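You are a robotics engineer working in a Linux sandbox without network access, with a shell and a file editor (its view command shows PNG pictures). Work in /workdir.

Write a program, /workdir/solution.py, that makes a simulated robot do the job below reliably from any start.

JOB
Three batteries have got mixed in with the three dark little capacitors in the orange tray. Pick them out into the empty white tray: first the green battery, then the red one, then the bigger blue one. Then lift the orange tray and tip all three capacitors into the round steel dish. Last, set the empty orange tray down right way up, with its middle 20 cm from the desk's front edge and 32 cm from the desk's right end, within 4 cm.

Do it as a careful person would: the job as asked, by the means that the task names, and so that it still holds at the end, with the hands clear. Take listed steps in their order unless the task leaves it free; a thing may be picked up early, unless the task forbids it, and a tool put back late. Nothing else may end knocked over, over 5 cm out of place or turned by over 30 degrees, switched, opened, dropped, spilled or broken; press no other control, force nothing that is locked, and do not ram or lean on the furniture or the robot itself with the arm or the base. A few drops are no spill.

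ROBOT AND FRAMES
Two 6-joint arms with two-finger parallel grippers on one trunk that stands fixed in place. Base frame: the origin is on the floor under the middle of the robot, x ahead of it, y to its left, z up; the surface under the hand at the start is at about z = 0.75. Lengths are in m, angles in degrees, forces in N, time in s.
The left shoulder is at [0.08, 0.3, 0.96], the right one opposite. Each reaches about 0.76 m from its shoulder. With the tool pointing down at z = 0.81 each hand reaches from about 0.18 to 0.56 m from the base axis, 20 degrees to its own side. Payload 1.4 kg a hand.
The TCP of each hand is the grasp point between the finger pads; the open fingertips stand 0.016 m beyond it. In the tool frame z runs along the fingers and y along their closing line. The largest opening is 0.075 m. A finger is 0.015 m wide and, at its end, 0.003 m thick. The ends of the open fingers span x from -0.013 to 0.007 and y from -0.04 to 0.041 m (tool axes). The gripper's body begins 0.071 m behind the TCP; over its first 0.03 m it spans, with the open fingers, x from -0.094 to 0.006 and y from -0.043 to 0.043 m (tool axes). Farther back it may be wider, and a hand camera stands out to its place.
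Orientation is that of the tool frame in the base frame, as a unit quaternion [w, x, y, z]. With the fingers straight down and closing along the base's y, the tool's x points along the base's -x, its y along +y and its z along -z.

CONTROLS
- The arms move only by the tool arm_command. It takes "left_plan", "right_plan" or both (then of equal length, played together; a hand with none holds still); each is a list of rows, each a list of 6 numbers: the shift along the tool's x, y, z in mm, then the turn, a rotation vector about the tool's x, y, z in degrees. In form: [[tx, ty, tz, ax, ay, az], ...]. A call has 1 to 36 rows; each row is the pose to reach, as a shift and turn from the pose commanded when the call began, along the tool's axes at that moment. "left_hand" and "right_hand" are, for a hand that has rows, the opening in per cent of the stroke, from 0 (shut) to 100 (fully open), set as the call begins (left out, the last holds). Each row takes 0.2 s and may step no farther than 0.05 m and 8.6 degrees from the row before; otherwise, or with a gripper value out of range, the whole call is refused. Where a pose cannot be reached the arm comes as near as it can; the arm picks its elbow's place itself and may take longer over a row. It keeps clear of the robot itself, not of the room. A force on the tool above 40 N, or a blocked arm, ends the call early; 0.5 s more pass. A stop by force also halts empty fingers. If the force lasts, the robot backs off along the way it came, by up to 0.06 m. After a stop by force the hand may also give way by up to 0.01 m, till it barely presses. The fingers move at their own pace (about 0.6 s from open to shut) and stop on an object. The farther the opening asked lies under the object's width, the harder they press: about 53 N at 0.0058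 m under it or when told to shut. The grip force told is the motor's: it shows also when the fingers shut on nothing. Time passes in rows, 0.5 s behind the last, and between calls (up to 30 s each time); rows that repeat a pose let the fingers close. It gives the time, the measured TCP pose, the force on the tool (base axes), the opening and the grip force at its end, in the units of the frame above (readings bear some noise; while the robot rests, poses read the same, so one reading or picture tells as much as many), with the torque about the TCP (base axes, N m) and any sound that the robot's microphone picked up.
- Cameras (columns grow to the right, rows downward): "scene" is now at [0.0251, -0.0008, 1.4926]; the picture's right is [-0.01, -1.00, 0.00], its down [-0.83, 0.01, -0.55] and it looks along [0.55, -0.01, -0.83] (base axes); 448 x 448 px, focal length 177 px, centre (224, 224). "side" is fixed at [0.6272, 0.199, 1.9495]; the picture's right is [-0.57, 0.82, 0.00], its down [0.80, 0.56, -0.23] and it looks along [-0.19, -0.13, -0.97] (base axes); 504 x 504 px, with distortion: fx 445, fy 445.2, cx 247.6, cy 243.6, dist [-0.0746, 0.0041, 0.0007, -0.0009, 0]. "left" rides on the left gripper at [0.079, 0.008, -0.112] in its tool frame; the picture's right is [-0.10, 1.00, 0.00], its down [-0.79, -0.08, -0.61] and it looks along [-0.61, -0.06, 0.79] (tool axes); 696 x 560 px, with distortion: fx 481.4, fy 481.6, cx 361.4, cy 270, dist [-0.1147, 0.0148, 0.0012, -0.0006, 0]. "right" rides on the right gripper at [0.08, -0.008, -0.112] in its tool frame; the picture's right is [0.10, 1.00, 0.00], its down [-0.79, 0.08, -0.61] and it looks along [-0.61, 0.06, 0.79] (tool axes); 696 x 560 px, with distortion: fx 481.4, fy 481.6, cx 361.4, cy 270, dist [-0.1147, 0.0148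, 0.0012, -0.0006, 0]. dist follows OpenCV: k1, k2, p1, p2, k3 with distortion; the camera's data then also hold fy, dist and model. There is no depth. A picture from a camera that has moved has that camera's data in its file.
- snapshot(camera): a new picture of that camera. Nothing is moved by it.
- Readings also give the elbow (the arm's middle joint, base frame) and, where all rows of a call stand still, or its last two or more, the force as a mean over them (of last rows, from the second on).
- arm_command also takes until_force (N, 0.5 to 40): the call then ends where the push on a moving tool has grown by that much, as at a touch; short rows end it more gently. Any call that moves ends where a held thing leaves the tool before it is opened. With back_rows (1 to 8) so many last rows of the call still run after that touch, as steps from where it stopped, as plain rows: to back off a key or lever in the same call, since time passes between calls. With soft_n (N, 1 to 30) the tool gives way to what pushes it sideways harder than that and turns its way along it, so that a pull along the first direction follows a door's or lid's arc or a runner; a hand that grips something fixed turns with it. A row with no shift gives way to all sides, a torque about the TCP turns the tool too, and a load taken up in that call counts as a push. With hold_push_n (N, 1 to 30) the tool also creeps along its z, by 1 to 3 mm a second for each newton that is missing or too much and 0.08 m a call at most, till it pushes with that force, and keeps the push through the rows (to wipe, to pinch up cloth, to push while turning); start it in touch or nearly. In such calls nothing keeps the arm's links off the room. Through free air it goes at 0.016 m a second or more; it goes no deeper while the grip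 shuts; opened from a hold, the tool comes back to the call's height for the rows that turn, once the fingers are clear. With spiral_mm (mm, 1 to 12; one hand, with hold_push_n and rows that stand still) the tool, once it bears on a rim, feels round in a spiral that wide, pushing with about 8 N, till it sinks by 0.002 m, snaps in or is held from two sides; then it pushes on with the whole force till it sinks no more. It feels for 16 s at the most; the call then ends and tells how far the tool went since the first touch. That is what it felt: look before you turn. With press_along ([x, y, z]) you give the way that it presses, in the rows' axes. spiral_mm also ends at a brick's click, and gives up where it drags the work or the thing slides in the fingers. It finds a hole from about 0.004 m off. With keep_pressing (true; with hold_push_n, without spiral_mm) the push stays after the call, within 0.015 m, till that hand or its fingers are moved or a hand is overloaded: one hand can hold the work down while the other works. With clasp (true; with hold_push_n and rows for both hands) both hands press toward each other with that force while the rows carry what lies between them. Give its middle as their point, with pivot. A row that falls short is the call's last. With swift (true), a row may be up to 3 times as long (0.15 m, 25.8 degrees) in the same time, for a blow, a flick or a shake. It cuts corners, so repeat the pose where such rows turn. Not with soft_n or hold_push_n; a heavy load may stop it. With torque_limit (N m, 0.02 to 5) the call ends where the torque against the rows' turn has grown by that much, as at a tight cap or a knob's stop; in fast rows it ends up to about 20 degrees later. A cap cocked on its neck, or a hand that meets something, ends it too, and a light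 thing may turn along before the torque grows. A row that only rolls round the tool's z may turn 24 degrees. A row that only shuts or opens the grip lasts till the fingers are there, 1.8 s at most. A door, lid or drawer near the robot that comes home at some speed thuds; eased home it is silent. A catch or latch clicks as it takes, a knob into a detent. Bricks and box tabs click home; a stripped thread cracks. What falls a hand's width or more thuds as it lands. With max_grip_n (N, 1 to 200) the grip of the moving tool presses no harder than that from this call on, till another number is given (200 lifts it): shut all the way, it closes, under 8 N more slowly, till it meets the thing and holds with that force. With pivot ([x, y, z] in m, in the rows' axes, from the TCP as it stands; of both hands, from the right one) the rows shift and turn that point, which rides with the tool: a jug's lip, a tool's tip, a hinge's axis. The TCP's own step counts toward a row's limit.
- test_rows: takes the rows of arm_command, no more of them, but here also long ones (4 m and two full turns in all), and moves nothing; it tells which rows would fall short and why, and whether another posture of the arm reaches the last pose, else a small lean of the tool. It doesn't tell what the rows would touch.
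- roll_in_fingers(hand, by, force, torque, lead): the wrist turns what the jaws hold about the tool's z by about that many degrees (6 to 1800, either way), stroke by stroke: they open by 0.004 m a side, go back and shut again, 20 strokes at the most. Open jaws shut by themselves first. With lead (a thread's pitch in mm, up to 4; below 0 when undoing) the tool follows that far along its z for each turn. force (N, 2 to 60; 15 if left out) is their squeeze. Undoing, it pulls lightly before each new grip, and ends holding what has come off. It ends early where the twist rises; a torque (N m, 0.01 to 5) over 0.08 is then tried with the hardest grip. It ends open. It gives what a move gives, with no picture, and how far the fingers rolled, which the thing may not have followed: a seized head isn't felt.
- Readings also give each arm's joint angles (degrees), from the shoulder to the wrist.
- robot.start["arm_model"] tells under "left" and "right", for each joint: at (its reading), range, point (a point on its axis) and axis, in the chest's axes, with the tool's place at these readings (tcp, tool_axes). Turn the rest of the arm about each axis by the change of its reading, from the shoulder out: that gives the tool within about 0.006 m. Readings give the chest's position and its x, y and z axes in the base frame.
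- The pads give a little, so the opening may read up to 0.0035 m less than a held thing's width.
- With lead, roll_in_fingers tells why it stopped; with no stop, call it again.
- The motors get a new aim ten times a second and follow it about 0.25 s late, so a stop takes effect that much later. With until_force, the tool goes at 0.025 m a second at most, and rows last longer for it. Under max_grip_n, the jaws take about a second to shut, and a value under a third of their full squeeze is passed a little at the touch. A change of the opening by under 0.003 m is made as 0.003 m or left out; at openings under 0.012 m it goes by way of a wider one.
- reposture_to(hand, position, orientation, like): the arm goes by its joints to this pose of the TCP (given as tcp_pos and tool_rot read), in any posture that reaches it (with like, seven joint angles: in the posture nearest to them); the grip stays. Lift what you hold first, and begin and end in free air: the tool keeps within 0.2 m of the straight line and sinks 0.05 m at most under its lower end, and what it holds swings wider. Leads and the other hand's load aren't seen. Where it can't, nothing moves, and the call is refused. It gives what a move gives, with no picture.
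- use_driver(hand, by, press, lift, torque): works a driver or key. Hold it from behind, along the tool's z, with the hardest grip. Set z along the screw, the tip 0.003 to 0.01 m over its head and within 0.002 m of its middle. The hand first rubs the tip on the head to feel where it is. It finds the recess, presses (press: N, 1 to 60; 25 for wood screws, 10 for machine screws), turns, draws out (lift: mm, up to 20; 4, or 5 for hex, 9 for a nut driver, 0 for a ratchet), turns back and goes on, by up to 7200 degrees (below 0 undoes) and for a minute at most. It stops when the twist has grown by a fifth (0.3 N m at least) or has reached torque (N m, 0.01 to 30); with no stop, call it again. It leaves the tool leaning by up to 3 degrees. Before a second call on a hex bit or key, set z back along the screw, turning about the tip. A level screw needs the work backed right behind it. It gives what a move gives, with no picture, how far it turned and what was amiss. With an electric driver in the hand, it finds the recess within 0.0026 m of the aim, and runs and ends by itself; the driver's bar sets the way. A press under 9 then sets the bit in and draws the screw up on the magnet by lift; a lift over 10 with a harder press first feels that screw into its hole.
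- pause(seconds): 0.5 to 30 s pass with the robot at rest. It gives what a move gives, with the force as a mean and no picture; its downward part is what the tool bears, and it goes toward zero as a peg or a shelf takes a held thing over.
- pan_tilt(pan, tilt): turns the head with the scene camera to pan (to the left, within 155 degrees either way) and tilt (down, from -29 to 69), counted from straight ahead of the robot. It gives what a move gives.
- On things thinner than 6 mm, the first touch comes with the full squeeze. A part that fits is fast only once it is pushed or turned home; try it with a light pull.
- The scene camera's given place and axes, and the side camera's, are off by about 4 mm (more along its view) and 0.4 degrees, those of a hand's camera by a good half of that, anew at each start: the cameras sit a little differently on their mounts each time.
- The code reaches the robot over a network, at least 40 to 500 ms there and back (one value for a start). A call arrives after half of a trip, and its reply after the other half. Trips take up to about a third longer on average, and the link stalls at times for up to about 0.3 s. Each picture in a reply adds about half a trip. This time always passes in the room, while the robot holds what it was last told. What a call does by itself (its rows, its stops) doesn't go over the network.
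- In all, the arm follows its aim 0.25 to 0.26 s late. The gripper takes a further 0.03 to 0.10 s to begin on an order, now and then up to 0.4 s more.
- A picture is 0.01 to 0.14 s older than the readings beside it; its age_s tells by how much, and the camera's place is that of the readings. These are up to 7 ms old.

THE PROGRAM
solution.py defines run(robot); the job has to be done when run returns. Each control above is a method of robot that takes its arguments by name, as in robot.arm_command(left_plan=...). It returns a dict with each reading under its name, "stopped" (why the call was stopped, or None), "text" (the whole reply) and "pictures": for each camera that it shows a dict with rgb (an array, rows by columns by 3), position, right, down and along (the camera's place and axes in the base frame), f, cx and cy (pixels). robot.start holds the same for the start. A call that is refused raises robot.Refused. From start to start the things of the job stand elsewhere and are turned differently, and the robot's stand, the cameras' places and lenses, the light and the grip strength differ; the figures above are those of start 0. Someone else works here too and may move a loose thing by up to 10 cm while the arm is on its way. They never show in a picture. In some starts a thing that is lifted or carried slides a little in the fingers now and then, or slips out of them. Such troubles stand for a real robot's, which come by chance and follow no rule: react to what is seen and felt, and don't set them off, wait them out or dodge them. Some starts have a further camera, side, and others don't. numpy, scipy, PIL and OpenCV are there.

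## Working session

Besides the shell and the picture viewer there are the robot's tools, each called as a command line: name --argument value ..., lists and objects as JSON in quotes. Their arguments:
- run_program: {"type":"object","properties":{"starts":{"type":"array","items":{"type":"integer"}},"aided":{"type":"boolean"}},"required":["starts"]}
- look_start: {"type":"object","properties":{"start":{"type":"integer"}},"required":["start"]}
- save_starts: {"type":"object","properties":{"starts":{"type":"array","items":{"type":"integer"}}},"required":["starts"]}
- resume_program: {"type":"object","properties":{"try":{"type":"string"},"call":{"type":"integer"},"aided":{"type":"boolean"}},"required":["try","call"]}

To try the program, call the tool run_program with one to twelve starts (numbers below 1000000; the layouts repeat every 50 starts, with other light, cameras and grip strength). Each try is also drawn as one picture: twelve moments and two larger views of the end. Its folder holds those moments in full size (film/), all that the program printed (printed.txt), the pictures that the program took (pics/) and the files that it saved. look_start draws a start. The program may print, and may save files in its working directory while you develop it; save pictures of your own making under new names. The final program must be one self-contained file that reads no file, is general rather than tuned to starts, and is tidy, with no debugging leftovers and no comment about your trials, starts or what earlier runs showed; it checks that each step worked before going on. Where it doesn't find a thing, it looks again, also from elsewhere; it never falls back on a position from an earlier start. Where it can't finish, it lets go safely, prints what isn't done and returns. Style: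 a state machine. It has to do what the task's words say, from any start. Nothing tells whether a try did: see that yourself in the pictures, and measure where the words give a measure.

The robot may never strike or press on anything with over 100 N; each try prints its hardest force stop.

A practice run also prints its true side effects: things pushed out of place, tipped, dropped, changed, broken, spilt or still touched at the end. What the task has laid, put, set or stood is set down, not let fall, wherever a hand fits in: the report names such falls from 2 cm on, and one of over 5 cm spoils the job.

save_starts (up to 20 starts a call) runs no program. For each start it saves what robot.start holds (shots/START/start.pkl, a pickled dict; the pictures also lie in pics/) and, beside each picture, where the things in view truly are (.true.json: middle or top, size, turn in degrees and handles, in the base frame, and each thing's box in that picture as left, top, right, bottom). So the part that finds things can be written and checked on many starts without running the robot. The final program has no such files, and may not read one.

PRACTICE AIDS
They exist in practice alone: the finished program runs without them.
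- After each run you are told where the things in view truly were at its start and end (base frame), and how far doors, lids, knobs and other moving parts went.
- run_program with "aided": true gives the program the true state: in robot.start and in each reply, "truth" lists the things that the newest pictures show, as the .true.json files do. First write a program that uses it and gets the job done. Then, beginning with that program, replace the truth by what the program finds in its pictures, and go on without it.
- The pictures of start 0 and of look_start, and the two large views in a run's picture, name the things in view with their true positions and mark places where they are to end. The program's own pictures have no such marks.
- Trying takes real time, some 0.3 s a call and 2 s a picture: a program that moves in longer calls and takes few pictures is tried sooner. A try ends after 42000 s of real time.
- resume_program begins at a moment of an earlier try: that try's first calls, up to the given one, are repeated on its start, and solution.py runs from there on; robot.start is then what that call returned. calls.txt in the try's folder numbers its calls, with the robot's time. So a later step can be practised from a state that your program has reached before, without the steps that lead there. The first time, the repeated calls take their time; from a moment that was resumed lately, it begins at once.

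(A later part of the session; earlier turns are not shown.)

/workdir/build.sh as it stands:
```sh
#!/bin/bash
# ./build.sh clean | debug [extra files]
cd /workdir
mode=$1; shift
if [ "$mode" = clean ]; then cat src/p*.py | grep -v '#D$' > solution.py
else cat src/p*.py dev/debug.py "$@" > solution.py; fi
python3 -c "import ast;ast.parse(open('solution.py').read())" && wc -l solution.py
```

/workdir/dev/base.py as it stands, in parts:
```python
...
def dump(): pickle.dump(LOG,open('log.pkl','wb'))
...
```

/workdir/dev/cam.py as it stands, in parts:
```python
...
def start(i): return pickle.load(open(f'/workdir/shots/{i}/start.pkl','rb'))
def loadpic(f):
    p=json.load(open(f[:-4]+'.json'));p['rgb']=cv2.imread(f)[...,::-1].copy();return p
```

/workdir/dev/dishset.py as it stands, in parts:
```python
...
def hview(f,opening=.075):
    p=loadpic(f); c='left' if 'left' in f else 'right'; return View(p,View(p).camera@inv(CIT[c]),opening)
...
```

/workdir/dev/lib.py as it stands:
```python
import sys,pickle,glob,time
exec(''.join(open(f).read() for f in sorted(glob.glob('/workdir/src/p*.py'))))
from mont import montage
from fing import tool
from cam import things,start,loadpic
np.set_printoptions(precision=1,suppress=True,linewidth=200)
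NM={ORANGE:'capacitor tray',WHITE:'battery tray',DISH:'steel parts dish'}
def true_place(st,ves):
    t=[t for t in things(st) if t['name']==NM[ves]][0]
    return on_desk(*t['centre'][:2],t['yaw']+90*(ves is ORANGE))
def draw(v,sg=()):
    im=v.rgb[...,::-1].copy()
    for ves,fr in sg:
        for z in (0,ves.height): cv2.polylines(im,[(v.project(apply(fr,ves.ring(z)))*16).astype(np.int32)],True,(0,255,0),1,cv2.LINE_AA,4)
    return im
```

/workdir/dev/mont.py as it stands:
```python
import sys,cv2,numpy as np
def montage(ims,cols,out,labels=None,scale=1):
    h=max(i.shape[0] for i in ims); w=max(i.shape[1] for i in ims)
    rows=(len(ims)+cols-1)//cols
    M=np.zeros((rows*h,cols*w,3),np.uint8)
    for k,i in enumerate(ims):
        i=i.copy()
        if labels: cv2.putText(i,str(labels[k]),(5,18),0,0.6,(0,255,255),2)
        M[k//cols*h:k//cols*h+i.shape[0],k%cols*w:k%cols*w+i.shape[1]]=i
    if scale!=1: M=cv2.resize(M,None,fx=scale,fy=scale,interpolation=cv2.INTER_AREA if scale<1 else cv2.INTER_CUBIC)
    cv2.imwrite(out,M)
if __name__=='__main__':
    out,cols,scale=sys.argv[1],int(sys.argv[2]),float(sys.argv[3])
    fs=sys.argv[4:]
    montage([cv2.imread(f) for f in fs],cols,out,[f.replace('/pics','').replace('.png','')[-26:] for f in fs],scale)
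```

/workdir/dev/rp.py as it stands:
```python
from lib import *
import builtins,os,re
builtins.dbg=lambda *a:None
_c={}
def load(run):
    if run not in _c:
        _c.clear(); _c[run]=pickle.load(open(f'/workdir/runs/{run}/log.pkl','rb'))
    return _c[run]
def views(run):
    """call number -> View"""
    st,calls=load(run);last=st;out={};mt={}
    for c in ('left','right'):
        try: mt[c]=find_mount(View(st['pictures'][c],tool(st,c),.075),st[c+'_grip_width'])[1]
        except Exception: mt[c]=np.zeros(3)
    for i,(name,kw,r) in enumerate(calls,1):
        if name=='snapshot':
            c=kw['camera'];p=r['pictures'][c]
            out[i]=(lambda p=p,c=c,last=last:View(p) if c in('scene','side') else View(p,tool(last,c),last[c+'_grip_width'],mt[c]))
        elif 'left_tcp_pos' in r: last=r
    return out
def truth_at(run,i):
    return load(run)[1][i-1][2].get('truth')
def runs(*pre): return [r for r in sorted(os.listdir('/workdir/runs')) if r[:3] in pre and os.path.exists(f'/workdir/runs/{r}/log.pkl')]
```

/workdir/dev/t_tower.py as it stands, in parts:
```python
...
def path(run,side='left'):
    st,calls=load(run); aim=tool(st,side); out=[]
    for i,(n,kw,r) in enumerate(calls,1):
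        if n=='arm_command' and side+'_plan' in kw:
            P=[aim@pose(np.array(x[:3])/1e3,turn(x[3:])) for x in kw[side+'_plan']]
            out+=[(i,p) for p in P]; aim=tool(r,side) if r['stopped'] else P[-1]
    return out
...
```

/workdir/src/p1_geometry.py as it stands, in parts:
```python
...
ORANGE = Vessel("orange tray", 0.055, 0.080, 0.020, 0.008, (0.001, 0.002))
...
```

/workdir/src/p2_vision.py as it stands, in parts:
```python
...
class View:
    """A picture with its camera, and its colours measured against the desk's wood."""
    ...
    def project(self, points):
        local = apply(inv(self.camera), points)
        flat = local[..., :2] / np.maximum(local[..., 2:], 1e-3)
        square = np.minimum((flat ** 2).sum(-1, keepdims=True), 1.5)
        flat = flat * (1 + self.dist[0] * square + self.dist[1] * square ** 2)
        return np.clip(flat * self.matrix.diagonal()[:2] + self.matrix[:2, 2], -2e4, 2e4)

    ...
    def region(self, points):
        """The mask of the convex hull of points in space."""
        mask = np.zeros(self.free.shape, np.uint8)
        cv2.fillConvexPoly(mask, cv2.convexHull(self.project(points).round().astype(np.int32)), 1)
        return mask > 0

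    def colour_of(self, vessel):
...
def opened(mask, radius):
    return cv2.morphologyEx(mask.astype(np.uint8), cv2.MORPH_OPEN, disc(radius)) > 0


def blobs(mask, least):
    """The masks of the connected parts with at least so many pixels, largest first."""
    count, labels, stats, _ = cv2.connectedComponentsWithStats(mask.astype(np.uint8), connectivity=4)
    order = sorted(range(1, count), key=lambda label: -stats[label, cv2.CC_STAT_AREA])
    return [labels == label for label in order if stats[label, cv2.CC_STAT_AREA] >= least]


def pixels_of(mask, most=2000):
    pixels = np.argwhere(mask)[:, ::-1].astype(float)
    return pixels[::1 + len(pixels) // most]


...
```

```bash
cd /workdir && cat > solution.py <<'E'
import numpy as np
def show(r,tag):
    print(tag, r['clock'], r['left_tcp_pos'], r['left_tool_rot'], r['left_grip_width'], r['left_wrist_force'], r.get('stopped'))
    for t in r.get('truth') or []:
        if 'capacitor' in t['name']: print('   ',t['name'],t['centre'],t['yaw'],t['tilt'])
def run(robot):
    show(robot.start,'start')
    show(robot.snapshot(camera='left'),'snap')
    z=[0]*6
    show(robot.arm_command(left_plan=[z]*4,left_hand=0),'shut')
    show(robot.snapshot(camera='left'),'snap')
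    show(robot.snapshot(camera='scene'),'snap')
E
```

```text
(no output)
```

resume_program --try "032_start116" --call 82 --aided true

```text
start 116: the program crashed; ended at 121 s after 1 calls; force stops 0; side effects: none; picture: runs/033_start116/film.png
truly, at the start (base frame, m): small battery middle [0.505, 0.19, 0.759], turned 0.0 degrees; battery tray middle [0.503, 0.348, 0.758], turned 121.0 degrees; small battery middle [0.505, 0.15, 0.759], turned 0.0 degrees; aa battery middle [0.505, 0.11, 0.761], turned 0.0 degrees; capacitor tray middle [0.52, 0.15, 0.76], turned -90.0 degrees; steel parts dish middle [0.466, -0.028, 0.771], turned -83.0 degrees; capacitor middle [0.555, 0.199, 0.759], turned -90.0 degrees; capacitor middle [0.555, 0.114, 0.76], turned -90.0 degrees; bare desk strip top [0.48, 0.02, 0.75], turned -90.0 degrees; power resistor middle [0.686, -0.358, 0.758], turned -84.0 degrees; glass fuse middle [0.692, -0.252, 0.757], turned -98.0 degrees; power resistor middle [0.73, -0.36, 0.758], turned -89.0 degrees; blown fuse middle [0.732, -0.254, 0.757], turned -88.0 degrees; parts tray middle [0.735, -0.32, 0.758], turned -92.0 degrees; precision screwdriver middle [0.723, -0.471, 0.756], turned -6.0 degrees; case screw middle [0.702, 0.108, 0.756], turned 50.0 degrees
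truly, at the end (base frame, m): small battery middle [0.508, 0.384, 0.759], turned 1.0 degrees; battery tray middle [0.503, 0.348, 0.758], turned 121.0 degrees; small battery middle [0.495, 0.347, 0.759], turned 1.0 degrees; aa battery middle [0.493, 0.319, 0.761], turned -179.0 degrees; capacitor tray middle [0.52, 0.149, 0.76], turned -90.0 degrees; steel parts dish middle [0.466, -0.028, 0.771], turned -83.0 degrees; capacitor middle [0.555, 0.198, 0.759], turned -90.0 degrees; capacitor middle [0.558, 0.158, 0.758], turned -90.0 degrees; capacitor middle [0.555, 0.113, 0.76], turned -90.0 degrees; bare desk strip top [0.48, 0.02, 0.75], turned -90.0 degrees; screw tray middle [0.725, 0.1, 0.756], turned -94.0 degrees; battery cover middle [0.85, 0.09, 0.752], turned -78.0 degrees; spare circuit board middle [0.86, -0.02, 0.754], turned -82.0 degrees; tumbler middle [0.9, 0.22, 0.796], turned -90.0 degrees
start 120.5 [0.4621, 0.1651, 0.7783] [0.2, 0.684, -0.675, 0.191] 0.0258 [3.7, 0.4, -2.3] None
    capacitor tray [0.52, 0.149, 0.76] -90.0 0
    capacitor [0.555, 0.198, 0.759] -90.0 0
    capacitor [0.555, 0.113, 0.76] -90.0 0
Traceback (most recent call last):
  File "solution.py", line 8, in run
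    show(robot.snapshot(camera='left'),'snap')
    ~~~~^^^^^^^^^^^^^^^^^^^^^^^^^^^^^^^^^^^^^^
  File "solution.py", line 3, in show
    print(tag, r['clock'], r['left_tcp_pos'], r['left_tool_rot'], r['left_grip_width'], r['left_wrist_force'], r.get('stopped'))
               ~^^^^^^^^^
KeyError: 'clock'
```

```bash
cd /workdir && cat > solution.py <<'E'
import numpy as np
def show(r,tag):
    print(tag, *[r.get(k) for k in ('clock','left_tcp_pos','left_tool_rot','left_grip_width','left_wrist_force','stopped')])
    for t in r.get('truth') or []:
        if 'capacitor' in t['name']: print('   ',t['name'],t['centre'],t['yaw'],t['tilt'])
def run(robot):
    show(robot.snapshot(camera='left'),'snap')
    z=[0]*6
    r=robot.arm_command(left_plan=[z]*4,left_hand=0); show(r,'shut'); print(r['text'][:600])
    show(robot.snapshot(camera='left'),'snap')
    show(robot.snapshot(camera='scene'),'snap')
E
```

```text
(no output)
```

resume_program --try "032_start116" --call 82 --aided true

```text
start 116: the program ran to its end; ended at 123 s after 4 calls; force stops 0; side effects: cap tray is still touched; picture: runs/034_start116/film.png
truly, at the start (base frame, m): small battery middle [0.505, 0.19, 0.759], turned 0.0 degrees; battery tray middle [0.503, 0.348, 0.758], turned 121.0 degrees; small battery middle [0.505, 0.15, 0.759], turned 0.0 degrees; aa battery middle [0.505, 0.11, 0.761], turned 0.0 degrees; capacitor tray middle [0.52, 0.15, 0.76], turned -90.0 degrees; steel parts dish middle [0.466, -0.028, 0.771], turned -83.0 degrees; capacitor middle [0.555, 0.199, 0.759], turned -90.0 degrees; capacitor middle [0.555, 0.114, 0.76], turned -90.0 degrees; bare desk strip top [0.48, 0.02, 0.75], turned -90.0 degrees; power resistor middle [0.686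, -0.358, 0.758], turned -84.0 degrees; glass fuse middle [0.692, -0.252, 0.757], turned -98.0 degrees; power resistor middle [0.73, -0.36, 0.758], turned -89.0 degrees; blown fuse middle [0.732, -0.254, 0.757], turned -88.0 degrees; parts tray middle [0.735, -0.32, 0.758], turned -92.0 degrees; precision screwdriver middle [0.723, -0.471, 0.756], turned -6.0 degrees; case screw middle [0.702, 0.108, 0.756], turned 50.0 degrees
truly, at the end (base frame, m): small battery middle [0.508, 0.384, 0.759], turned 1.0 degrees; battery tray middle [0.503, 0.348, 0.758], turned 121.0 degrees; capacitor tray middle [0.516, 0.149, 0.76], turned -89.0 degrees; steel parts dish middle [0.466, -0.028, 0.771], turned -83.0 degrees; capacitor middle [0.551, 0.199, 0.759], turned -88.0 degrees; capacitor middle [0.554, 0.159, 0.758], turned -89.0 degrees; capacitor middle [0.552, 0.114, 0.76], turned -89.0 degrees; bare desk strip top [0.48, 0.02, 0.75], turned -90.0 degrees; screw tray middle [0.725, 0.1, 0.756], turned -94.0 degrees; battery cover middle [0.85, 0.09, 0.752], turned -78.0 degrees; spare circuit board middle [0.86, -0.02, 0.754], turned -82.0 degrees; tumbler middle [0.9, 0.22, 0.796], turned -90.0 degrees
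snap None None None None None None
    capacitor tray [0.52, 0.149, 0.76] -90.0 0
    capacitor [0.555, 0.198, 0.759] -90.0 0
    capacitor [0.558, 0.158, 0.758] -90.0 0
    capacitor [0.555, 0.113, 0.76] -90.0 0
shut 122.5 [0.4624, 0.1649, 0.7785] [0.199, 0.683, -0.676, 0.192] 0.0024 [2.8, 0.1, -0.2] None
    capacitor tray [0.516, 0.149, 0.76] -89.0 0
    capacitor [0.551, 0.199, 0.759] -88.0 0
    capacitor [0.554, 0.159, 0.758] -89.0 0
    capacitor [0.552, 0.114, 0.76] -89.0 0
clock: 122.5
left_tcp_pos: [0.4624, 0.1649, 0.7785]
left_tool_rot: [0.199, 0.683, -0.676, 0.192]
left_wrist_force: [2.8, 0.1, -0.2]
left_mean force: [3.03, 0.22, -0.44]
left_wrist_torque: [0.14, -0.15, 0.13]
left_grip_width: 0.0024
left_grasp_force: 52.3
left_joint angles: [1.3, 47.5, 0.0, 98.0, 34.1, 57.9, 92.0]
left_elbow: [0.2748, 0.295, 1.1379]
right_tcp_pos: [0.2199, -0.4629, 0.939]
right_tool_rot: [0.0, 0.343, 0.939, -0.001]
right_wrist_force: [0.0, 0.0, -0.5]
right_mean force: [0.28, -0.12, -0.29]
right_wrist_torque: [-0.01, 0.03, -0.03]
right_grip_width: 0.0751
right_grasp_force: 0.0
r
snap None None None None None None
    capacitor tray [0.516, 0.149, 0.76] -89.0 0
    capacitor [0.551, 0.199, 0.759] -88.0 0
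    capacitor [0.554, 0.159, 0.758] -89.0 0
    capacitor [0.552, 0.114, 0.76] -89.0 0
snap None None None None None None
    capacitor tray [0.516, 0.149, 0.76] -89.0 0
    capacitor [0.551, 0.199, 0.759] -88.0 0
    capacitor [0.554, 0.159, 0.758] -89.0 0
    capacitor [0.552, 0.114, 0.76] -89.0 0
```

```bash
cd /workdir && cat > solution.py <<'E'
import numpy as np
def show(r,tag):
    print(tag, *[r.get(k) for k in ('clock','left_tcp_pos','left_tool_rot','left_grip_width','left_wrist_force','stopped')])
    for t in r.get('truth') or []:
        if 'capacitor' in t['name']: print('   ',t['name'],t['centre'],t['yaw'],t['tilt'])
def run(robot):
    show(robot.start,'start'); print(robot.start['text'][-400:])
    show(robot.snapshot(camera='left'),'snap')
E
```

```text
(no output)
```

resume_program --try "032_start116" --call 84 --aided true

```text
start 116: the program ran to its end; ended at 124 s after 1 calls; force stops 0; side effects: cap tray is still touched; picture: runs/035_start116/film.png
truly, at the start (base frame, m): small battery middle [0.505, 0.19, 0.759], turned 0.0 degrees; battery tray middle [0.503, 0.348, 0.758], turned 121.0 degrees; small battery middle [0.505, 0.15, 0.759], turned 0.0 degrees; aa battery middle [0.505, 0.11, 0.761], turned 0.0 degrees; capacitor tray middle [0.52, 0.15, 0.76], turned -90.0 degrees; steel parts dish middle [0.466, -0.028, 0.771], turned -83.0 degrees; capacitor middle [0.555, 0.199, 0.759], turned -90.0 degrees; capacitor middle [0.555, 0.114, 0.76], turned -90.0 degrees; bare desk strip top [0.48, 0.02, 0.75], turned -90.0 degrees; power resistor middle [0.686, -0.358, 0.758], turned -84.0 degrees; glass fuse middle [0.692, -0.252, 0.757], turned -98.0 degrees; power resistor middle [0.73, -0.36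, 0.758], turned -89.0 degrees; blown fuse middle [0.732, -0.254, 0.757], turned -88.0 degrees; parts tray middle [0.735, -0.32, 0.758], turned -92.0 degrees; precision screwdriver middle [0.723, -0.471, 0.756], turned -6.0 degrees; case screw middle [0.702, 0.108, 0.756], turned 50.0 degrees
truly, at the end (base frame, m): small battery middle [0.508, 0.384, 0.759], turned 1.0 degrees; battery tray middle [0.503, 0.348, 0.758], turned 121.0 degrees; capacitor tray middle [0.512, 0.15, 0.801], turned -89.0 degrees; steel parts dish middle [0.466, -0.028, 0.771], turned -83.0 degrees; capacitor middle [0.547, 0.2, 0.798], turned -93.0 degrees; capacitor middle [0.549, 0.16, 0.796], turned -92.0 degrees; capacitor middle [0.547, 0.115, 0.798], turned -89.0 degrees; bare desk strip top [0.48, 0.02, 0.75], turned -90.0 degrees; screw tray middle [0.725, 0.1, 0.756], turned -94.0 degrees; battery cover middle [0.85, 0.09, 0.752], turned -78.0 degrees; tumbler middle [0.9, 0.22, 0.796], turned -90.0 degrees; spare circuit board middle [0.86, -0.02, 0.754], turned -82.0 degrees
start 123.9 [0.4584, 0.1652, 0.8225] [0.204, 0.685, -0.675, 0.183] 0.0024 [3.5, 0.7, -3.6] None
    capacitor tray [0.512, 0.15, 0.801] -89.0 3
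    capacitor [0.547, 0.2, 0.798] -93.0 3
    capacitor [0.549, 0.16, 0.796] -92.0 3
    capacitor [0.547, 0.115, 0.798] -89.0 3
: [0.4, -0.4, 0.3]
right_wrist_torque: [0.01, -0.02, -0.01]
right_grip_width: 0.0751
right_grasp_force: 0.0
right_joint angles: [-44.6, 0.8, 0.0, 113.1, 66.0, 90.1, -4.5]
right_elbow: [0.0771, -0.317, 1.2241]
left joints allow a turn about the tool's z of: [220.0, -20.0]
chest position: [-0.0001, 0.0, 0.96]
chest axes: [[1.0, 0.0, 0.0], [0.0, 1.0, 0.0], [0.0, 0.0, 1.0]]
head pan, tilt: [0.6, 67.9]
snap None None None None None None
    capacitor tray [0.512, 0.15, 0.801] -89.0 3
    capacitor [0.547, 0.2, 0.798] -93.0 3
    capacitor [0.549, 0.16, 0.796] -92.0 3
    capacitor [0.547, 0.115, 0.798] -89.0 3
```

```bash
cd /workdir/dev && ls ../runs/035_start116/pics ../runs/032_start116/film | tr '\n' ' '; python3 mont.py m1.png 2 1 ../runs/032_start116/pics/104_left.png $(ls ../runs/035_start116/pics/*left.png | tail -1)
```

```text
../runs/032_start116/film: 00_0s.png 01_12s.png 02_29s.png 03_47s.png 04_67s.png 05_83s.png 06_112s.png 07_132s.png 08_155s.png 09_174s.png 10_209s.png 11_233s.png  ../runs/035_start116/pics: 106_left.json 106_left.png 
```

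View /workdir/dev/m1.png

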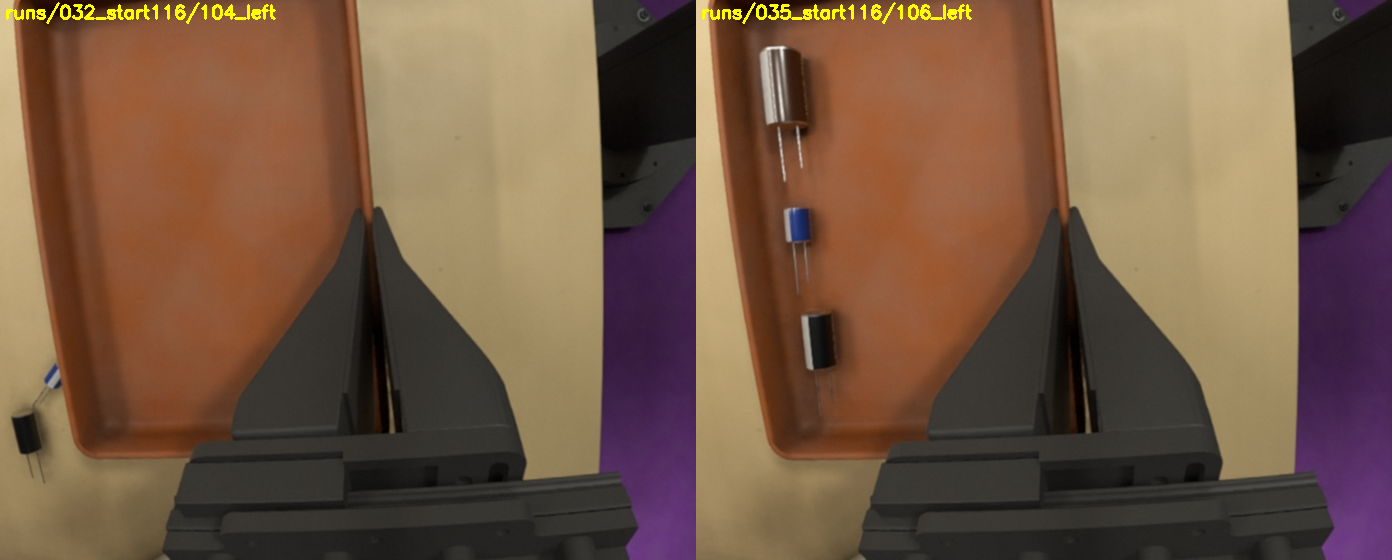

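```bash
cd /workdir/dev && R=../runs/032_start134/pics && ls $R | grep png | tr '\n' ' ' | tail -c 700; cat ../runs/032_start134/printed.txt | uniq -c; python3 mont.py m1.png 3 0.7 $R/131_right.png $R/133_right.png $R/147_right.png $R/149_right.png $R/151_right.png $R/173_right.png
```

```text
000_left.png 000_right.png 000_scene.png 000_side.png 004_scene.png 006_left.png 009_left.png 021_left.png 023_left.png 030_left.png 033_left.png 035_left.png 048_left.png 051_left.png 058_left.png 060_left.png 063_left.png 065_left.png 077_left.png 079_left.png 087_left.png 089_left.png 092_left.png 094_left.png 105_left.png 106_scene.png 109_scene.png 116_left.png 124_left.png 126_left.png 129_scene.png 131_right.png 133_right.png 147_right.png 149_right.png 151_right.png 154_right.png 156_right.png 158_right.png 160_right.png 162_right.png 164_right.png 166_right.png 168_right.png 170_right.png 173_right.png      12 Trouble: the orange tray is not seen in the hand
      1 Not done: setting the orange tray down at its place
```

View /workdir/dev/m1.png

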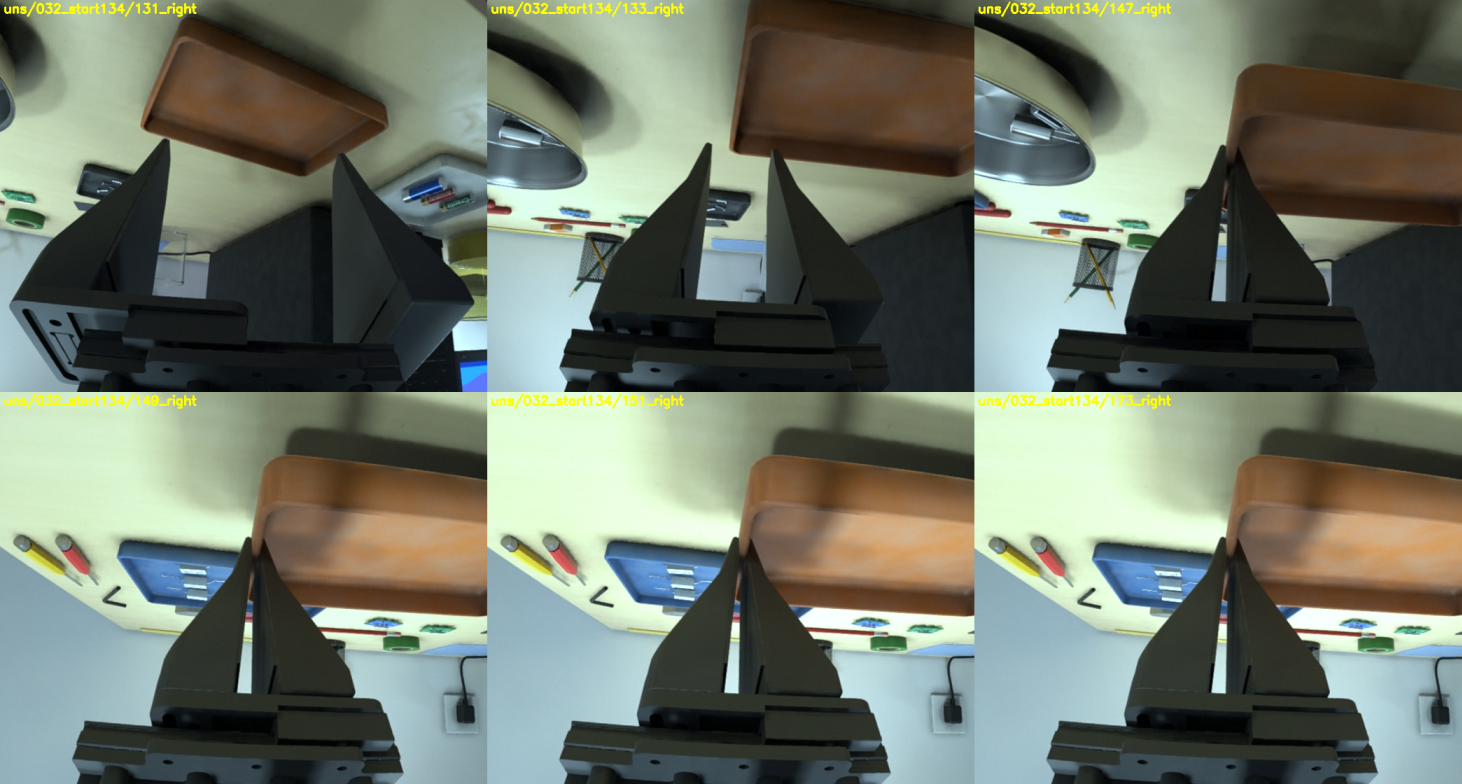

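```bash
cd /workdir && ./build.sh debug >/dev/null && cd dev && cat dishset.py | head -40; cat py; cat > t134.py <<'E'
from dishset import *
import solution as S
ims=[]
for n in ('133','147','149'):
    v=hview(f'/workdir/runs/032_start134/pics/{n}_right.png')
    im=cv2.GaussianBlur(v.rgb.astype(np.float32),(0,0),1); L=np.log(im+4); red=L[...,0]-L[...,1]; blue=L[...,2]-L[...,1]
    print(n,'tones',np.median(red-v.red),np.median(blue-v.blue),np.median(im[...,1]/np.maximum(v.light,1e-6)))
    for p in ((200,60),(100,150),(550,200),(550,120),(300,50)): print('  ',p,v.rgb[p[1],p[0]],round(red[p[1],p[0]],2),round(blue[p[1],p[0]],2))
    o=v.rgb[...,::-1].copy(); o[v.colour_of(S.ORANGE)]=(255,0,255); o[v.wood]=(0,255,0); ims.append(o)
cv2.imwrite('m1.png',cv2.resize(np.hstack(ims),None,fx=.7,fy=.7))
E
./py t134.py
```

```text
from rp import *
s0=start(0); v0=View(s0['pictures']['left']); CIT={c:inv(tool(s0,c))@View(s0['pictures'][c]).camera for c in('left','right')}
def hview(f,opening=.075):
    p=loadpic(f); c='left' if 'left' in f else 'right'; return View(p,View(p).camera@inv(CIT[c]),opening)
if __name__=='__main__':
  out=[]
  for r in sorted(os.listdir('/workdir/runs')):
    fs=[f for f in sorted(glob.glob(f'/workdir/runs/{r}/pics/*.png')) if 'side' not in f]
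    n=[int(os.path.basename(f)[:3]) for f in fs]
    for i in range(len(fs)-1):
        if 'left' in fs[i] and 'scene' in fs[i+1] and n[i+1]-n[i]>=2 and n[i]>100:
            v=hview(fs[i]); t=v.tool; last=on_desk(*v.on_plane([(350,250)],np.eye(4),DESK_Z)[0,:2],0)
            g=find_vessel(v,DISH,last)
            if g is not None and norm(g.level[:2,3]-last[:2,3])<.07: out.append((fs[i],g))
  pickle.dump([(f,g.frame,g.score,g.doubt) for f,g in out],open('dishset.pkl','wb')); print(len(out))
#!/bin/bash
cd /workdir/dev; PYTHONPATH=.:$PYTHONPATH python3 "$@"
133 tones -0.050909996 -0.23136234 108.69925
   (200, 60) [188 209 182] -0.1 -0.14
   (100, 150) [87 92 72] -0.05 -0.23
   (550, 200) [69 48 30] 0.34 -0.42
   (550, 120) [96 73 53] 0.26 -0.29
   (300, 50) [154 170 147] -0.1 -0.15
147 tones -0.06359863 -0.22921896 101.65308
   (200, 60) [170 188 161] -0.1 -0.15
   (100, 150) [137 147 118] -0.07 -0.22
   (550, 200) [91 70 53] 0.25 -0.27
   (550, 120) [72 47 24] 0.39 -0.61
   (300, 50) [170 189 168] -0.1 -0.12
149 tones 0.19717121 -0.22788382 122.212135
   (200, 60) [210 236 198] -0.11 -0.17
   (100, 150) [212 239 201] -0.11 -0.17
   (550, 200) [195 159 121] 0.2 -0.26
   (550, 120) [100  71  41] 0.33 -0.49
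   (300, 50) [161 178 150] -0.09 -0.17
```

```bash
cd /workdir/dev && cat rp.py | head -40; cat > tones.py <<'E'
from dishset import *
from multiprocessing import Pool
def mode(v):
    im=cv2.GaussianBlur(v.rgb.astype(np.float32),(0,0),1)[::3,::3]; L=np.log(im+4); red=L[...,0]-L[...,1]; blue=L[...,2]-L[...,1]
    ok=v.free[::3,::3]&(im[...,1]>70)&(im.max(-1)<247)&(abs(red-.08)<.32)&(abs(blue+.31)<.2)
    H=np.histogram2d(red[ok],blue[ok],bins=(64,40),range=((-.24,.4),(-.51,-.11)))[0]
    H=ndimage.gaussian_filter(H,2); i,j=np.unravel_index(H.argmax(),H.shape)
    return -.24+.01*i+.005,-.51+.01*j+.005,ok.mean()
def cur(v):
    im=cv2.GaussianBlur(v.rgb.astype(np.float32),(0,0),1); L=np.log(im+4)
    return np.median(L[...,0]-L[...,1]-v.red),np.median(L[...,2]-L[...,1]-v.blue)
def one(f):
    v=hview(f); return f,mode(v),cur(v)
if __name__=='__main__':
    fs=[f for f in sorted(glob.glob('/workdir/runs/0[23][0-9]_*/pics/*.png')) if 'left' in f or 'right' in f]
    fs+=[f for f in sorted(glob.glob('/workdir/shots/*/pics/*.png')) if 'left' in f or 'right' in f]
    print(len(fs))
    pickle.dump(Pool(8).map(one,fs,20),open('tones.pkl','wb'))
E
nproc; time ./py tones.py
```

```text
from lib import *
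import builtins,os,re
builtins.dbg=lambda *a:None
_c={}
def load(run):
    if run not in _c:
        _c.clear(); _c[run]=pickle.load(open(f'/workdir/runs/{run}/log.pkl','rb'))
    return _c[run]
def views(run):
    """call number -> View"""
    st,calls=load(run);last=st;out={};mt={}
    for c in ('left','right'):
        try: mt[c]=find_mount(View(st['pictures'][c],tool(st,c),.075),st[c+'_grip_width'])[1]
        except Exception: mt[c]=np.zeros(3)
    for i,(name,kw,r) in enumerate(calls,1):
        if name=='snapshot':
            c=kw['camera'];p=r['pictures'][c]
            out[i]=(lambda p=p,c=c,last=last:View(p) if c in('scene','side') else View(p,tool(last,c),last[c+'_grip_width'],mt[c]))
        elif 'left_tcp_pos' in r: last=r
    return out
def truth_at(run,i):
    return load(run)[1][i-1][2].get('truth')
def runs(*pre): return [r for r in sorted(os.listdir('/workdir/runs')) if r[:3] in pre and os.path.exists(f'/workdir/runs/{r}/log.pkl')]
2
3259
real	1m56.667s
user	3m19.307s
sys	0m28.985s
```

```bash
cd /workdir/dev && cat > tones2.py <<'E'
import pickle,numpy as np,collections,os
np.set_printoptions(precision=2,suppress=True,linewidth=200)
D=pickle.load(open('tones.pkl','rb'))
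G=collections.defaultdict(list)
for f,m,c in D: G[(f.split('/pics')[0].split('workdir/')[1],'left' if 'left' in f else 'right')].append((os.path.basename(f)[:3],m,c))
S=np.array([g[0][1] for g in G.values() if g[0][0]=='000']); C=np.array([g[0][2] for g in G.values() if g[0][0]=='000'])
q=(0,1,5,50,95,99,100)
print(len(S)); print('start mode red',np.percentile(S[:,0],q),'blue',np.percentile(S[:,1],q),'share',np.percentile(S[:,2],q))
print('start cur red',np.percentile(C[:,0],q),'blue',np.percentile(C[:,1],q))
d=[];dm=[]
for k,g in G.items():
    if g[0][0]!='000' or len(g)<3: continue
    for n,m,c in g[1:]:
        d.append(np.array(c)-g[0][1][:2]); dm.append(np.array(m[:2])-g[0][1][:2])
        if abs(d[-1]).max()>.13: print(k,n,np.array(g[0][1]),np.array(m),np.array(c))
d=np.array(d);dm=np.array(dm)
print(len(d),'cur - start red',np.percentile(d[:,0],q),'blue',np.percentile(d[:,1],q))
print('mode - start red',np.percentile(dm[:,0],q),'blue',np.percentile(dm[:,1],q))
E
./py tones2.py | tail -40
```

```text
396
start mode red [-0.09  0.03  0.08  0.12  0.16  0.18  0.2 ] blue [-0.4  -0.34 -0.33 -0.3  -0.27 -0.24 -0.17] share [0.3  0.33 0.35 0.47 0.56 0.57 0.57]
start cur red [-0.07  0.03  0.08  0.12  0.16  0.19  0.19] blue [-0.39 -0.35 -0.33 -0.3  -0.27 -0.24 -0.2 ]
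('runs/032_start134', 'right') 149 [-0.09 -0.17  0.54] [-0.1  -0.17  0.38] [ 0.2  -0.23]
('runs/032_start134', 'right') 151 [-0.09 -0.17  0.54] [-0.08 -0.18  0.27] [ 0.19 -0.23]
('runs/032_start134', 'right') 154 [-0.09 -0.17  0.54] [-0.1  -0.17  0.39] [ 0.2  -0.23]
('runs/032_start134', 'right') 156 [-0.09 -0.17  0.54] [-0.1  -0.17  0.38] [ 0.2  -0.23]
('runs/032_start134', 'right') 158 [-0.09 -0.17  0.54] [-0.1  -0.17  0.34] [ 0.2  -0.23]
('runs/032_start134', 'right') 160 [-0.09 -0.17  0.54] [-0.1  -0.17  0.34] [ 0.2  -0.23]
('runs/032_start134', 'right') 162 [-0.09 -0.17  0.54] [-0.08 -0.18  0.28] [ 0.2  -0.23]
('runs/032_start134', 'right') 164 [-0.09 -0.17  0.54] [-0.1  -0.17  0.39] [ 0.2  -0.23]
('runs/032_start134', 'right') 166 [-0.09 -0.17  0.54] [-0.08 -0.18  0.27] [ 0.2  -0.23]
('runs/032_start134', 'right') 168 [-0.09 -0.17  0.54] [-0.1  -0.17  0.38] [ 0.2  -0.23]
('runs/032_start134', 'right') 170 [-0.09 -0.17  0.54] [-0.08 -0.18  0.27] [ 0.2  -0.23]
('runs/032_start134', 'right') 173 [-0.09 -0.17  0.54] [-0.08 -0.18  0.27] [ 0.2  -0.23]
2859 cur - start red [-0.04 -0.02 -0.02 -0.    0.01  0.02  0.3 ] blue [-0.06 -0.03 -0.02  0.01  0.03  0.04  0.05]
mode - start red [-0.1  -0.04 -0.02  0.    0.02  0.03  0.32] blue [-0.05 -0.03 -0.02  0.01  0.04  0.06  0.25]
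```

```bash
cd /workdir/dev && cat > tones3.py <<'E'
from dishset import *
np.set_printoptions(precision=2)
fs=sorted(glob.glob('/workdir/shots/*/pics/*scene.png'))+sorted(glob.glob('/workdir/runs/0[23][0-9]_*/pics/000_scene.png'))
out=[]
for f in fs:
    v=View(loadpic(f)); im=cv2.GaussianBlur(v.rgb.astype(np.float32),(0,0),.4); L=np.log(im+4); red=L[...,0]-L[...,1]; blue=L[...,2]-L[...,1]
    cur=np.median(red-v.red),np.median(blue-v.blue)
    ok=(im[...,1]>120)&(im.max(-1)<247)&(abs(red-.08)<.32)&(abs(blue+.31)<.2)
    H=np.histogram2d(red[ok],blue[ok],bins=(64,40),range=((-.24,.4),(-.51,-.11)))[0]
    H=ndimage.gaussian_filter(H,2); i,j=np.unravel_index(H.argmax(),H.shape)
    reg=v.region([(x,y,.75) for x in(.48,.8) for y in(-.35,.15)])&(im[...,1]>70)&(im.max(-1)<247)
    out.append((*cur,-.235+.01*i,-.505+.01*j,np.median(red[reg]),np.median(blue[reg]),reg.sum(),ok.sum()))
o=np.array(out);q=(0,1,5,50,95,99,100);print(len(o))
for k,n in enumerate('cur_r cur_b mode_r mode_b reg_r reg_b nreg nok'.split()): print(n,np.percentile(o[:,k],q))
print('mode-cur',np.percentile(o[:,2]-o[:,0],q),np.percentile(o[:,3]-o[:,1],q))
print('reg-cur',np.percentile(o[:,4]-o[:,0],q),np.percentile(o[:,5]-o[:,1],q))
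E
./py tones3.py; R=../runs/032_start111/pics; ls $R | grep png | tr '\n' ' ' | tail -c 330; python3 mont.py m1.png 3 0.7 $R/1[01]*_left.png $R/12*_left.png $R/110_scene.png
```

```text
198
cur_r [0.06 0.07 0.08 0.11 0.15 0.18 0.19]
cur_b [-0.33 -0.33 -0.32 -0.28 -0.25 -0.24 -0.23]
mode_r [0.05 0.05 0.08 0.11 0.14 0.16 0.18]
mode_b [-0.33 -0.32 -0.32 -0.29 -0.11 -0.11 -0.11]
reg_r [0.02 0.05 0.06 0.1  0.14 0.17 0.17]
reg_b [-0.31 -0.3  -0.29 -0.26 -0.23 -0.21 -0.07]
nreg [1787.   1892.59 2269.6  4644.   6507.85 6913.03 6914.  ]
nok [ 9581.   10238.15 11165.05 16886.   25745.15 30375.76 38855.  ]
mode-cur [-0.08 -0.08 -0.06  0.    0.01  0.01  0.01] [-0.01 -0.01 -0.01 -0.    0.2   0.22  0.22]
reg-cur [-0.1  -0.03 -0.02 -0.01 -0.01 -0.   -0.  ] [0.01 0.01 0.02 0.02 0.03 0.07 0.23]
eft.png 053_left.png 060_left.png 063_left.png 065_left.png 078_left.png 081_left.png 088_left.png 091_left.png 093_left.png 096_left.png 106_left.png 107_scene.png 110_scene.png 117_left.png 125_left.png 127_left.png 130_scene.png 132_right.png 135_right.png 142_right.png 145_right.png 154_right.png 157_scene.png 158_scene.png 
```

View /workdir/dev/m1.png

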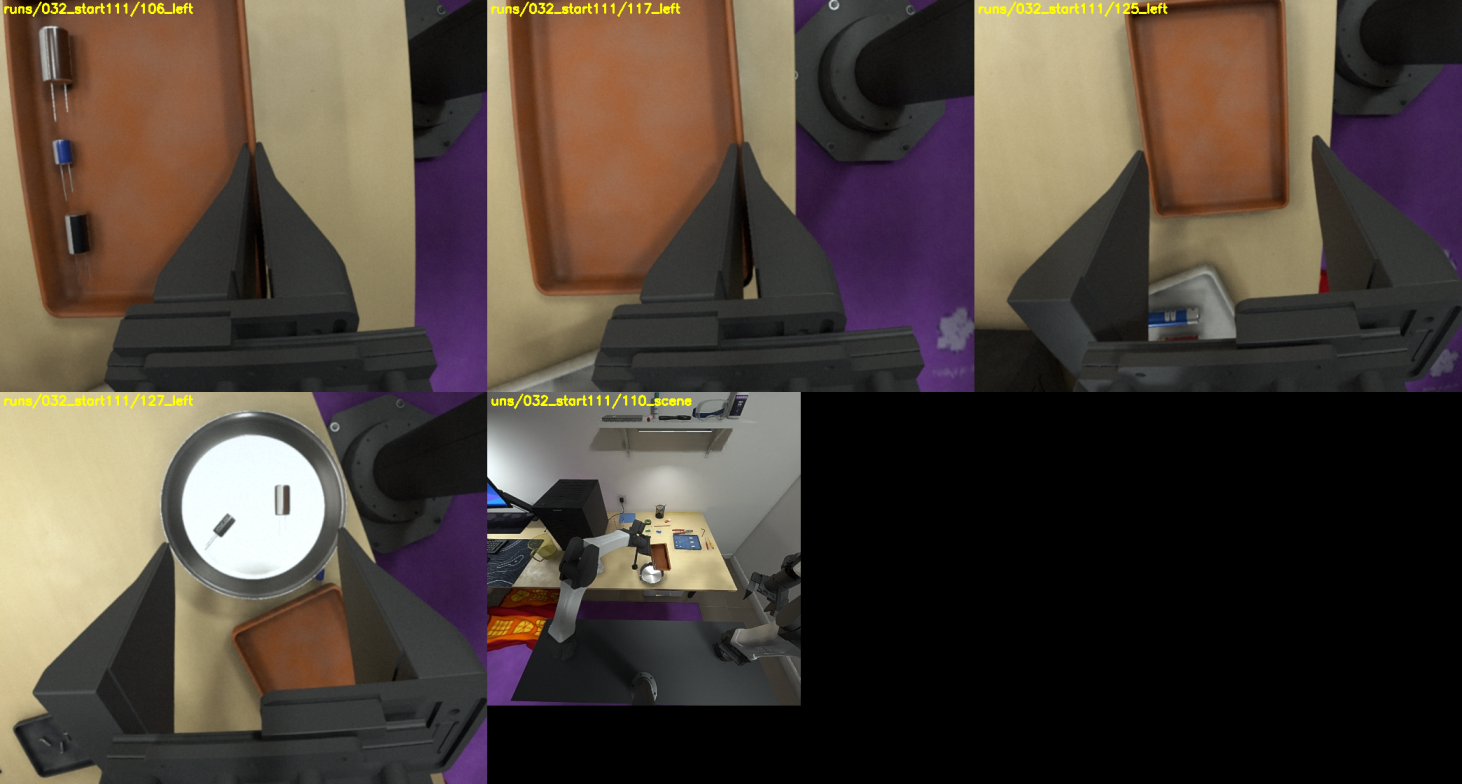

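```bash
cd /workdir/dev && cat > z111.py <<'E'
from dishset import *
ims=[]
for n in ('000','107','110','130','157'):
    v=View(loadpic(f'/workdir/runs/032_start111/pics/{n}_scene.png'))
    c=v.project(np.array([.416,.032,.754])); x,y=c.round().astype(int)
    im=cv2.resize(v.rgb[y-30:y+18,x-20:x+28,::-1],None,fx=6,fy=6,interpolation=cv2.INTER_CUBIC)
    cv2.circle(im,(int((c[0]-x+20.5)*6),int((c[1]-y+30.5)*6)),22,(0,0,255),1); ims.append(im)
cv2.imwrite('m1.png',np.hstack(ims))
E
./py z111.py; sed -n 84,96p ../runs/032_start111/calls.txt | tr '\n' ';'; ls ../runs/032_start111/film
```

```text
84 123.5 s arm_command;85 125.3 s arm_command;86 127.0 s arm_command;87 127.2 s snapshot;88 127.6 s snapshot;89 135.2 s arm_command;90 135.4 s snapshot;91 142.6 s arm_command;92 145.4 s arm_command;93 148.3 s arm_command;94 158.4 s arm_command;95 158.7 s snapshot;96 160.5 s arm_command;00_0s.png
01_11s.png
02_30s.png
03_54s.png
04_74s.png
05_94s.png
06_115s.png
07_135s.png
08_158s.png
09_186s.png
10_220s.png
11_221s.png
```

View /workdir/dev/m1.png

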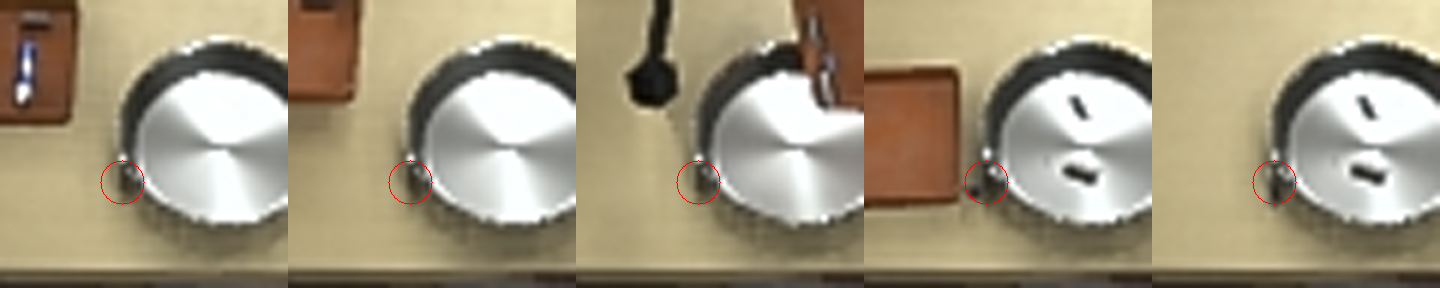

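```bash
cd /workdir/dev && cat toy.py | head -70; cat > zarr.py <<'E'
from dishset import *
from mont import montage
ims=[];lab=[]
for r in sorted(glob.glob('/workdir/runs/032_*'))+sorted(glob.glob('/workdir/runs/025_*')):
    fs=sorted(glob.glob(r+'/pics/*scene.png')); n=[int(os.path.basename(f)[:3]) for f in fs]
    k=[i for i in range(1,len(n)) if n[i]-n[i-1]==3 and n[i]>80]
    if not k: continue
    v=View(loadpic(fs[k[0]])); m=blobs(opened(v.colour_of(ORANGE)&v.region([(x,y,.85) for x in(.35,.7) for y in(-.2,.2)]),1),30)
    if not m: continue
    x,y=pixels_of(m[0]).mean(0).round().astype(int)
    ims.append(cv2.resize(v.rgb[y-26:y+34,x-24:x+16,::-1],None,fx=5,fy=5,interpolation=cv2.INTER_CUBIC)); lab.append(r[-12:])
montage(ims,8,'m1.png',lab)
E
./py zarr.py
```

```text
"""My own rough model of the pour (guessed shapes and contact values), to compare styles."""
import mujoco, numpy as np, sys, time
from scipy.spatial.transform import Rotation as R
from multiprocessing import Pool
def rv(*v): return R.from_rotvec(np.radians(v))
def model(rng, damp):
    mu=rng.uniform(.3,.7)
    g=[]
    for k in range(24):
        a=k*15; r=rv(0,0,a)*rv(0,20,0); p=rv(0,0,a).apply((.0685,0,.028)); q=r.as_quat()[[3,0,1,2]]
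        g.append(f'<geom type="box" size=".0015 .0105 .015" pos="{p[0]} {p[1]} {p[2]}" quat="{q[0]} {q[1]} {q[2]} {q[3]}"/>')
    caps=''
    for i,(d,L,T,x,y) in enumerate(((.012,.022,.043,.035,-.036),(.009,.017,.038,.035,.049),(.007,.011,.030,.038,.009))):
        b0=-T/2+L/2; s=d*.2
        caps+=f'''<body pos="0 0 0"><freejoint/><geom type="cylinder" size="{d/2} {L/2}" pos="0 {-b0} 0" zaxis="0 1 0" density="1500"/>
        <geom type="capsule" size=".0004" fromto="{s} {T/2-L} 0 {s} {-T/2} 0" density="7000"/><geom type="capsule" size=".0004" fromto="{-s} {T/2-L} 0 {-s} {-T/2+.004} 0" density="7000"/></body>'''
    xml=f'''<mujoco><option timestep="0.001" cone="elliptic" integrator="implicitfast"/><default><geom friction="{mu} .002 .00005" condim="6" solref="{max(.004,.0022/damp)} {damp}" solimp=".95 .99 .0005"/></default>
    <worldbody><geom type="plane" size="1 1 .1"/><geom type="cylinder" size=".066 .007" pos="0 0 .007"/>{''.join(g)}
    <body><freejoint/><inertial pos="0 0 0" mass="100" diaginertia="10 10 10"/>
    <geom type="box" size=".055 .08 .002" pos="0 0 .002" contype="2" conaffinity="0"/>
    <geom type="box" size=".0015 .08 .01" pos=".0535 0 .01" contype="2" conaffinity="0"/><geom type="box" size=".0015 .08 .01" pos="-.0535 0 .01" contype="2" conaffinity="0"/>
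    <geom type="box" size=".055 .0015 .01" pos="0 .0785 .01" contype="2" conaffinity="0"/><geom type="box" size=".055 .0015 .01" pos="0 -.0785 .01" contype="2" conaffinity="0"/></body>
    {caps.replace('<geom ','<geom conaffinity="3" ')}</worldbody></mujoco>'''
    return mujoco.MjModel.from_xml_string(xml)
def tray(cy,angle,slant,x,y,h):
    lip=np.array((.05,cy*.075,.02)); way=(np.sin(np.radians(slant)),cy*np.cos(np.radians(slant)))
    b=np.degrees(np.arctan2(way[1],way[0])); r=rv(0,angle,0)*rv(0,0,-b)
    return np.array((x,y*cy,.042+h))-r.apply(lip), r
def trial(a):
    seed,keys,damp=a
    rng=np.random.default_rng(seed); m=model(rng,damp); d=mujoco.MjData(m); cy=(1,-1)[seed%2]
    keys=np.array(keys,float); keys[:,3:]/=1e3; keys[:,3:]+=rng.normal(0,.005,3); keys[:,2]+=rng.normal(0,4); keys[1:,1]+=rng.normal(0,3)
    T=np.cumsum(keys[:,0]); ts=np.arange(0,T[-1]+1.5,.02)
    P=np.array([np.interp(ts,T,keys[:,k]) for k in range(1,6)]).T
    from scipy.ndimage import gaussian_filter1d as gf
    P=gf(P,4,axis=0,mode='nearest'); F=[tray(cy,*p) for p in P]
    p0,r0=F[0]
    for i,(dd,x,y) in enumerate(((.012,.035,-.036),(.009,.035,.049),(.007,.038,.009))):
        d.qpos[7+7*i:10+7*i]=p0+r0.apply((x+rng.normal(0,.002),y+rng.normal(0,.001),.0042+dd/2)); d.qpos[10+7*i:14+7*i]=(r0*rv(0,0,rng.normal(0,2))*rv(0,rng.uniform(-20,20),0)).as_quat()[[3,0,1,2]]
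    top=np.zeros(3); wall=0
    for (p,r),(p2,r2) in zip(F,F[1:]):
        d.qpos[:3]=p; d.qpos[3:7]=r.as_quat()[[3,0,1,2]]; d.qvel[:3]=(p2-p)/.02+(0,0,.098); d.qvel[3:6]=(r.inv()*r2).as_rotvec()/.02
        d.qvel[2]-=.098; d.qfrc_applied[2]=981
        mujoco.mj_step(m,d,20)
        top=np.maximum(top,[np.linalg.norm(d.qvel[6+6*i:8+6*i]) for i in range(3)])
        q=d.xipos[2:5]; rr=np.hypot(q[:,0],q[:,1]); far=(rr>.052)&(np.linalg.norm(d.qvel[6:].reshape(3,6)[:,:3],axis=1)>.15)&((r.inv().apply(q-p))[:,2]>.025)
        if far.any(): wall=max(wall,q[far,2].max())
    pos=d.xipos[2:5]; r=np.hypot(pos[:,0],pos[:,1]); loc=F[-1][1].inv().apply(pos-F[-1][0])
    intray=(abs(loc[:,0])<.055)&(abs(loc[:,1])<.08)&(loc[:,2]<.022)&(loc[:,2]>0)
    return np.r_[r>.075,intray.sum(),top.max(),cy,wall*1e3]
def style(slant,hs,x=-8,y=8,angles=(70,78,90,100,108,115,120,125),pre=()):
    k=[(0.5,0,slant,x,y,70)]+list(pre); last=k[-1][1]
    for i,(a,h) in enumerate(zip(angles,hs)):
        s=slant
        k.append((abs(a-last)/(20 if i==0 else 10)+.1,a,s,x,y,h)); last=a
        if i==0: k.append((1,a,s,x,y,h))
    return k+[(.4,*k[-3][1:]),(.4,*k[-1][1:])]*2
OLD=(25,25,17,10,10,10,10,10); LOW=(25,-4,-6,-6,-2,4,8,11)
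def compare(styles,n=100,damps=(1,.4)):
    with Pool(2) as p:
        for name,k in styles.items():
            s=f'{name:22s}'
            for damp in damps:
                r=np.array(p.map(trial,[(i,k,damp) for i in range(n)]))
                s+=f' | d{damp} out {int(r[:,:3].any(1).sum()):3d} by cap {r[:,:3].sum(0).astype(int)} stay {int((r[:,3]>0).sum())} vh p50/90 {np.percentile(r[:,4],(50,90)).round(2)} wall p50/80/95 {np.percentile(r[:,6],(50,80,95)).round()}'
            print(s,flush=True)
if __name__=='__main__':
    t=time.time(); compare({'old20':style(20,OLD)},40); print(time.time()-t)
```

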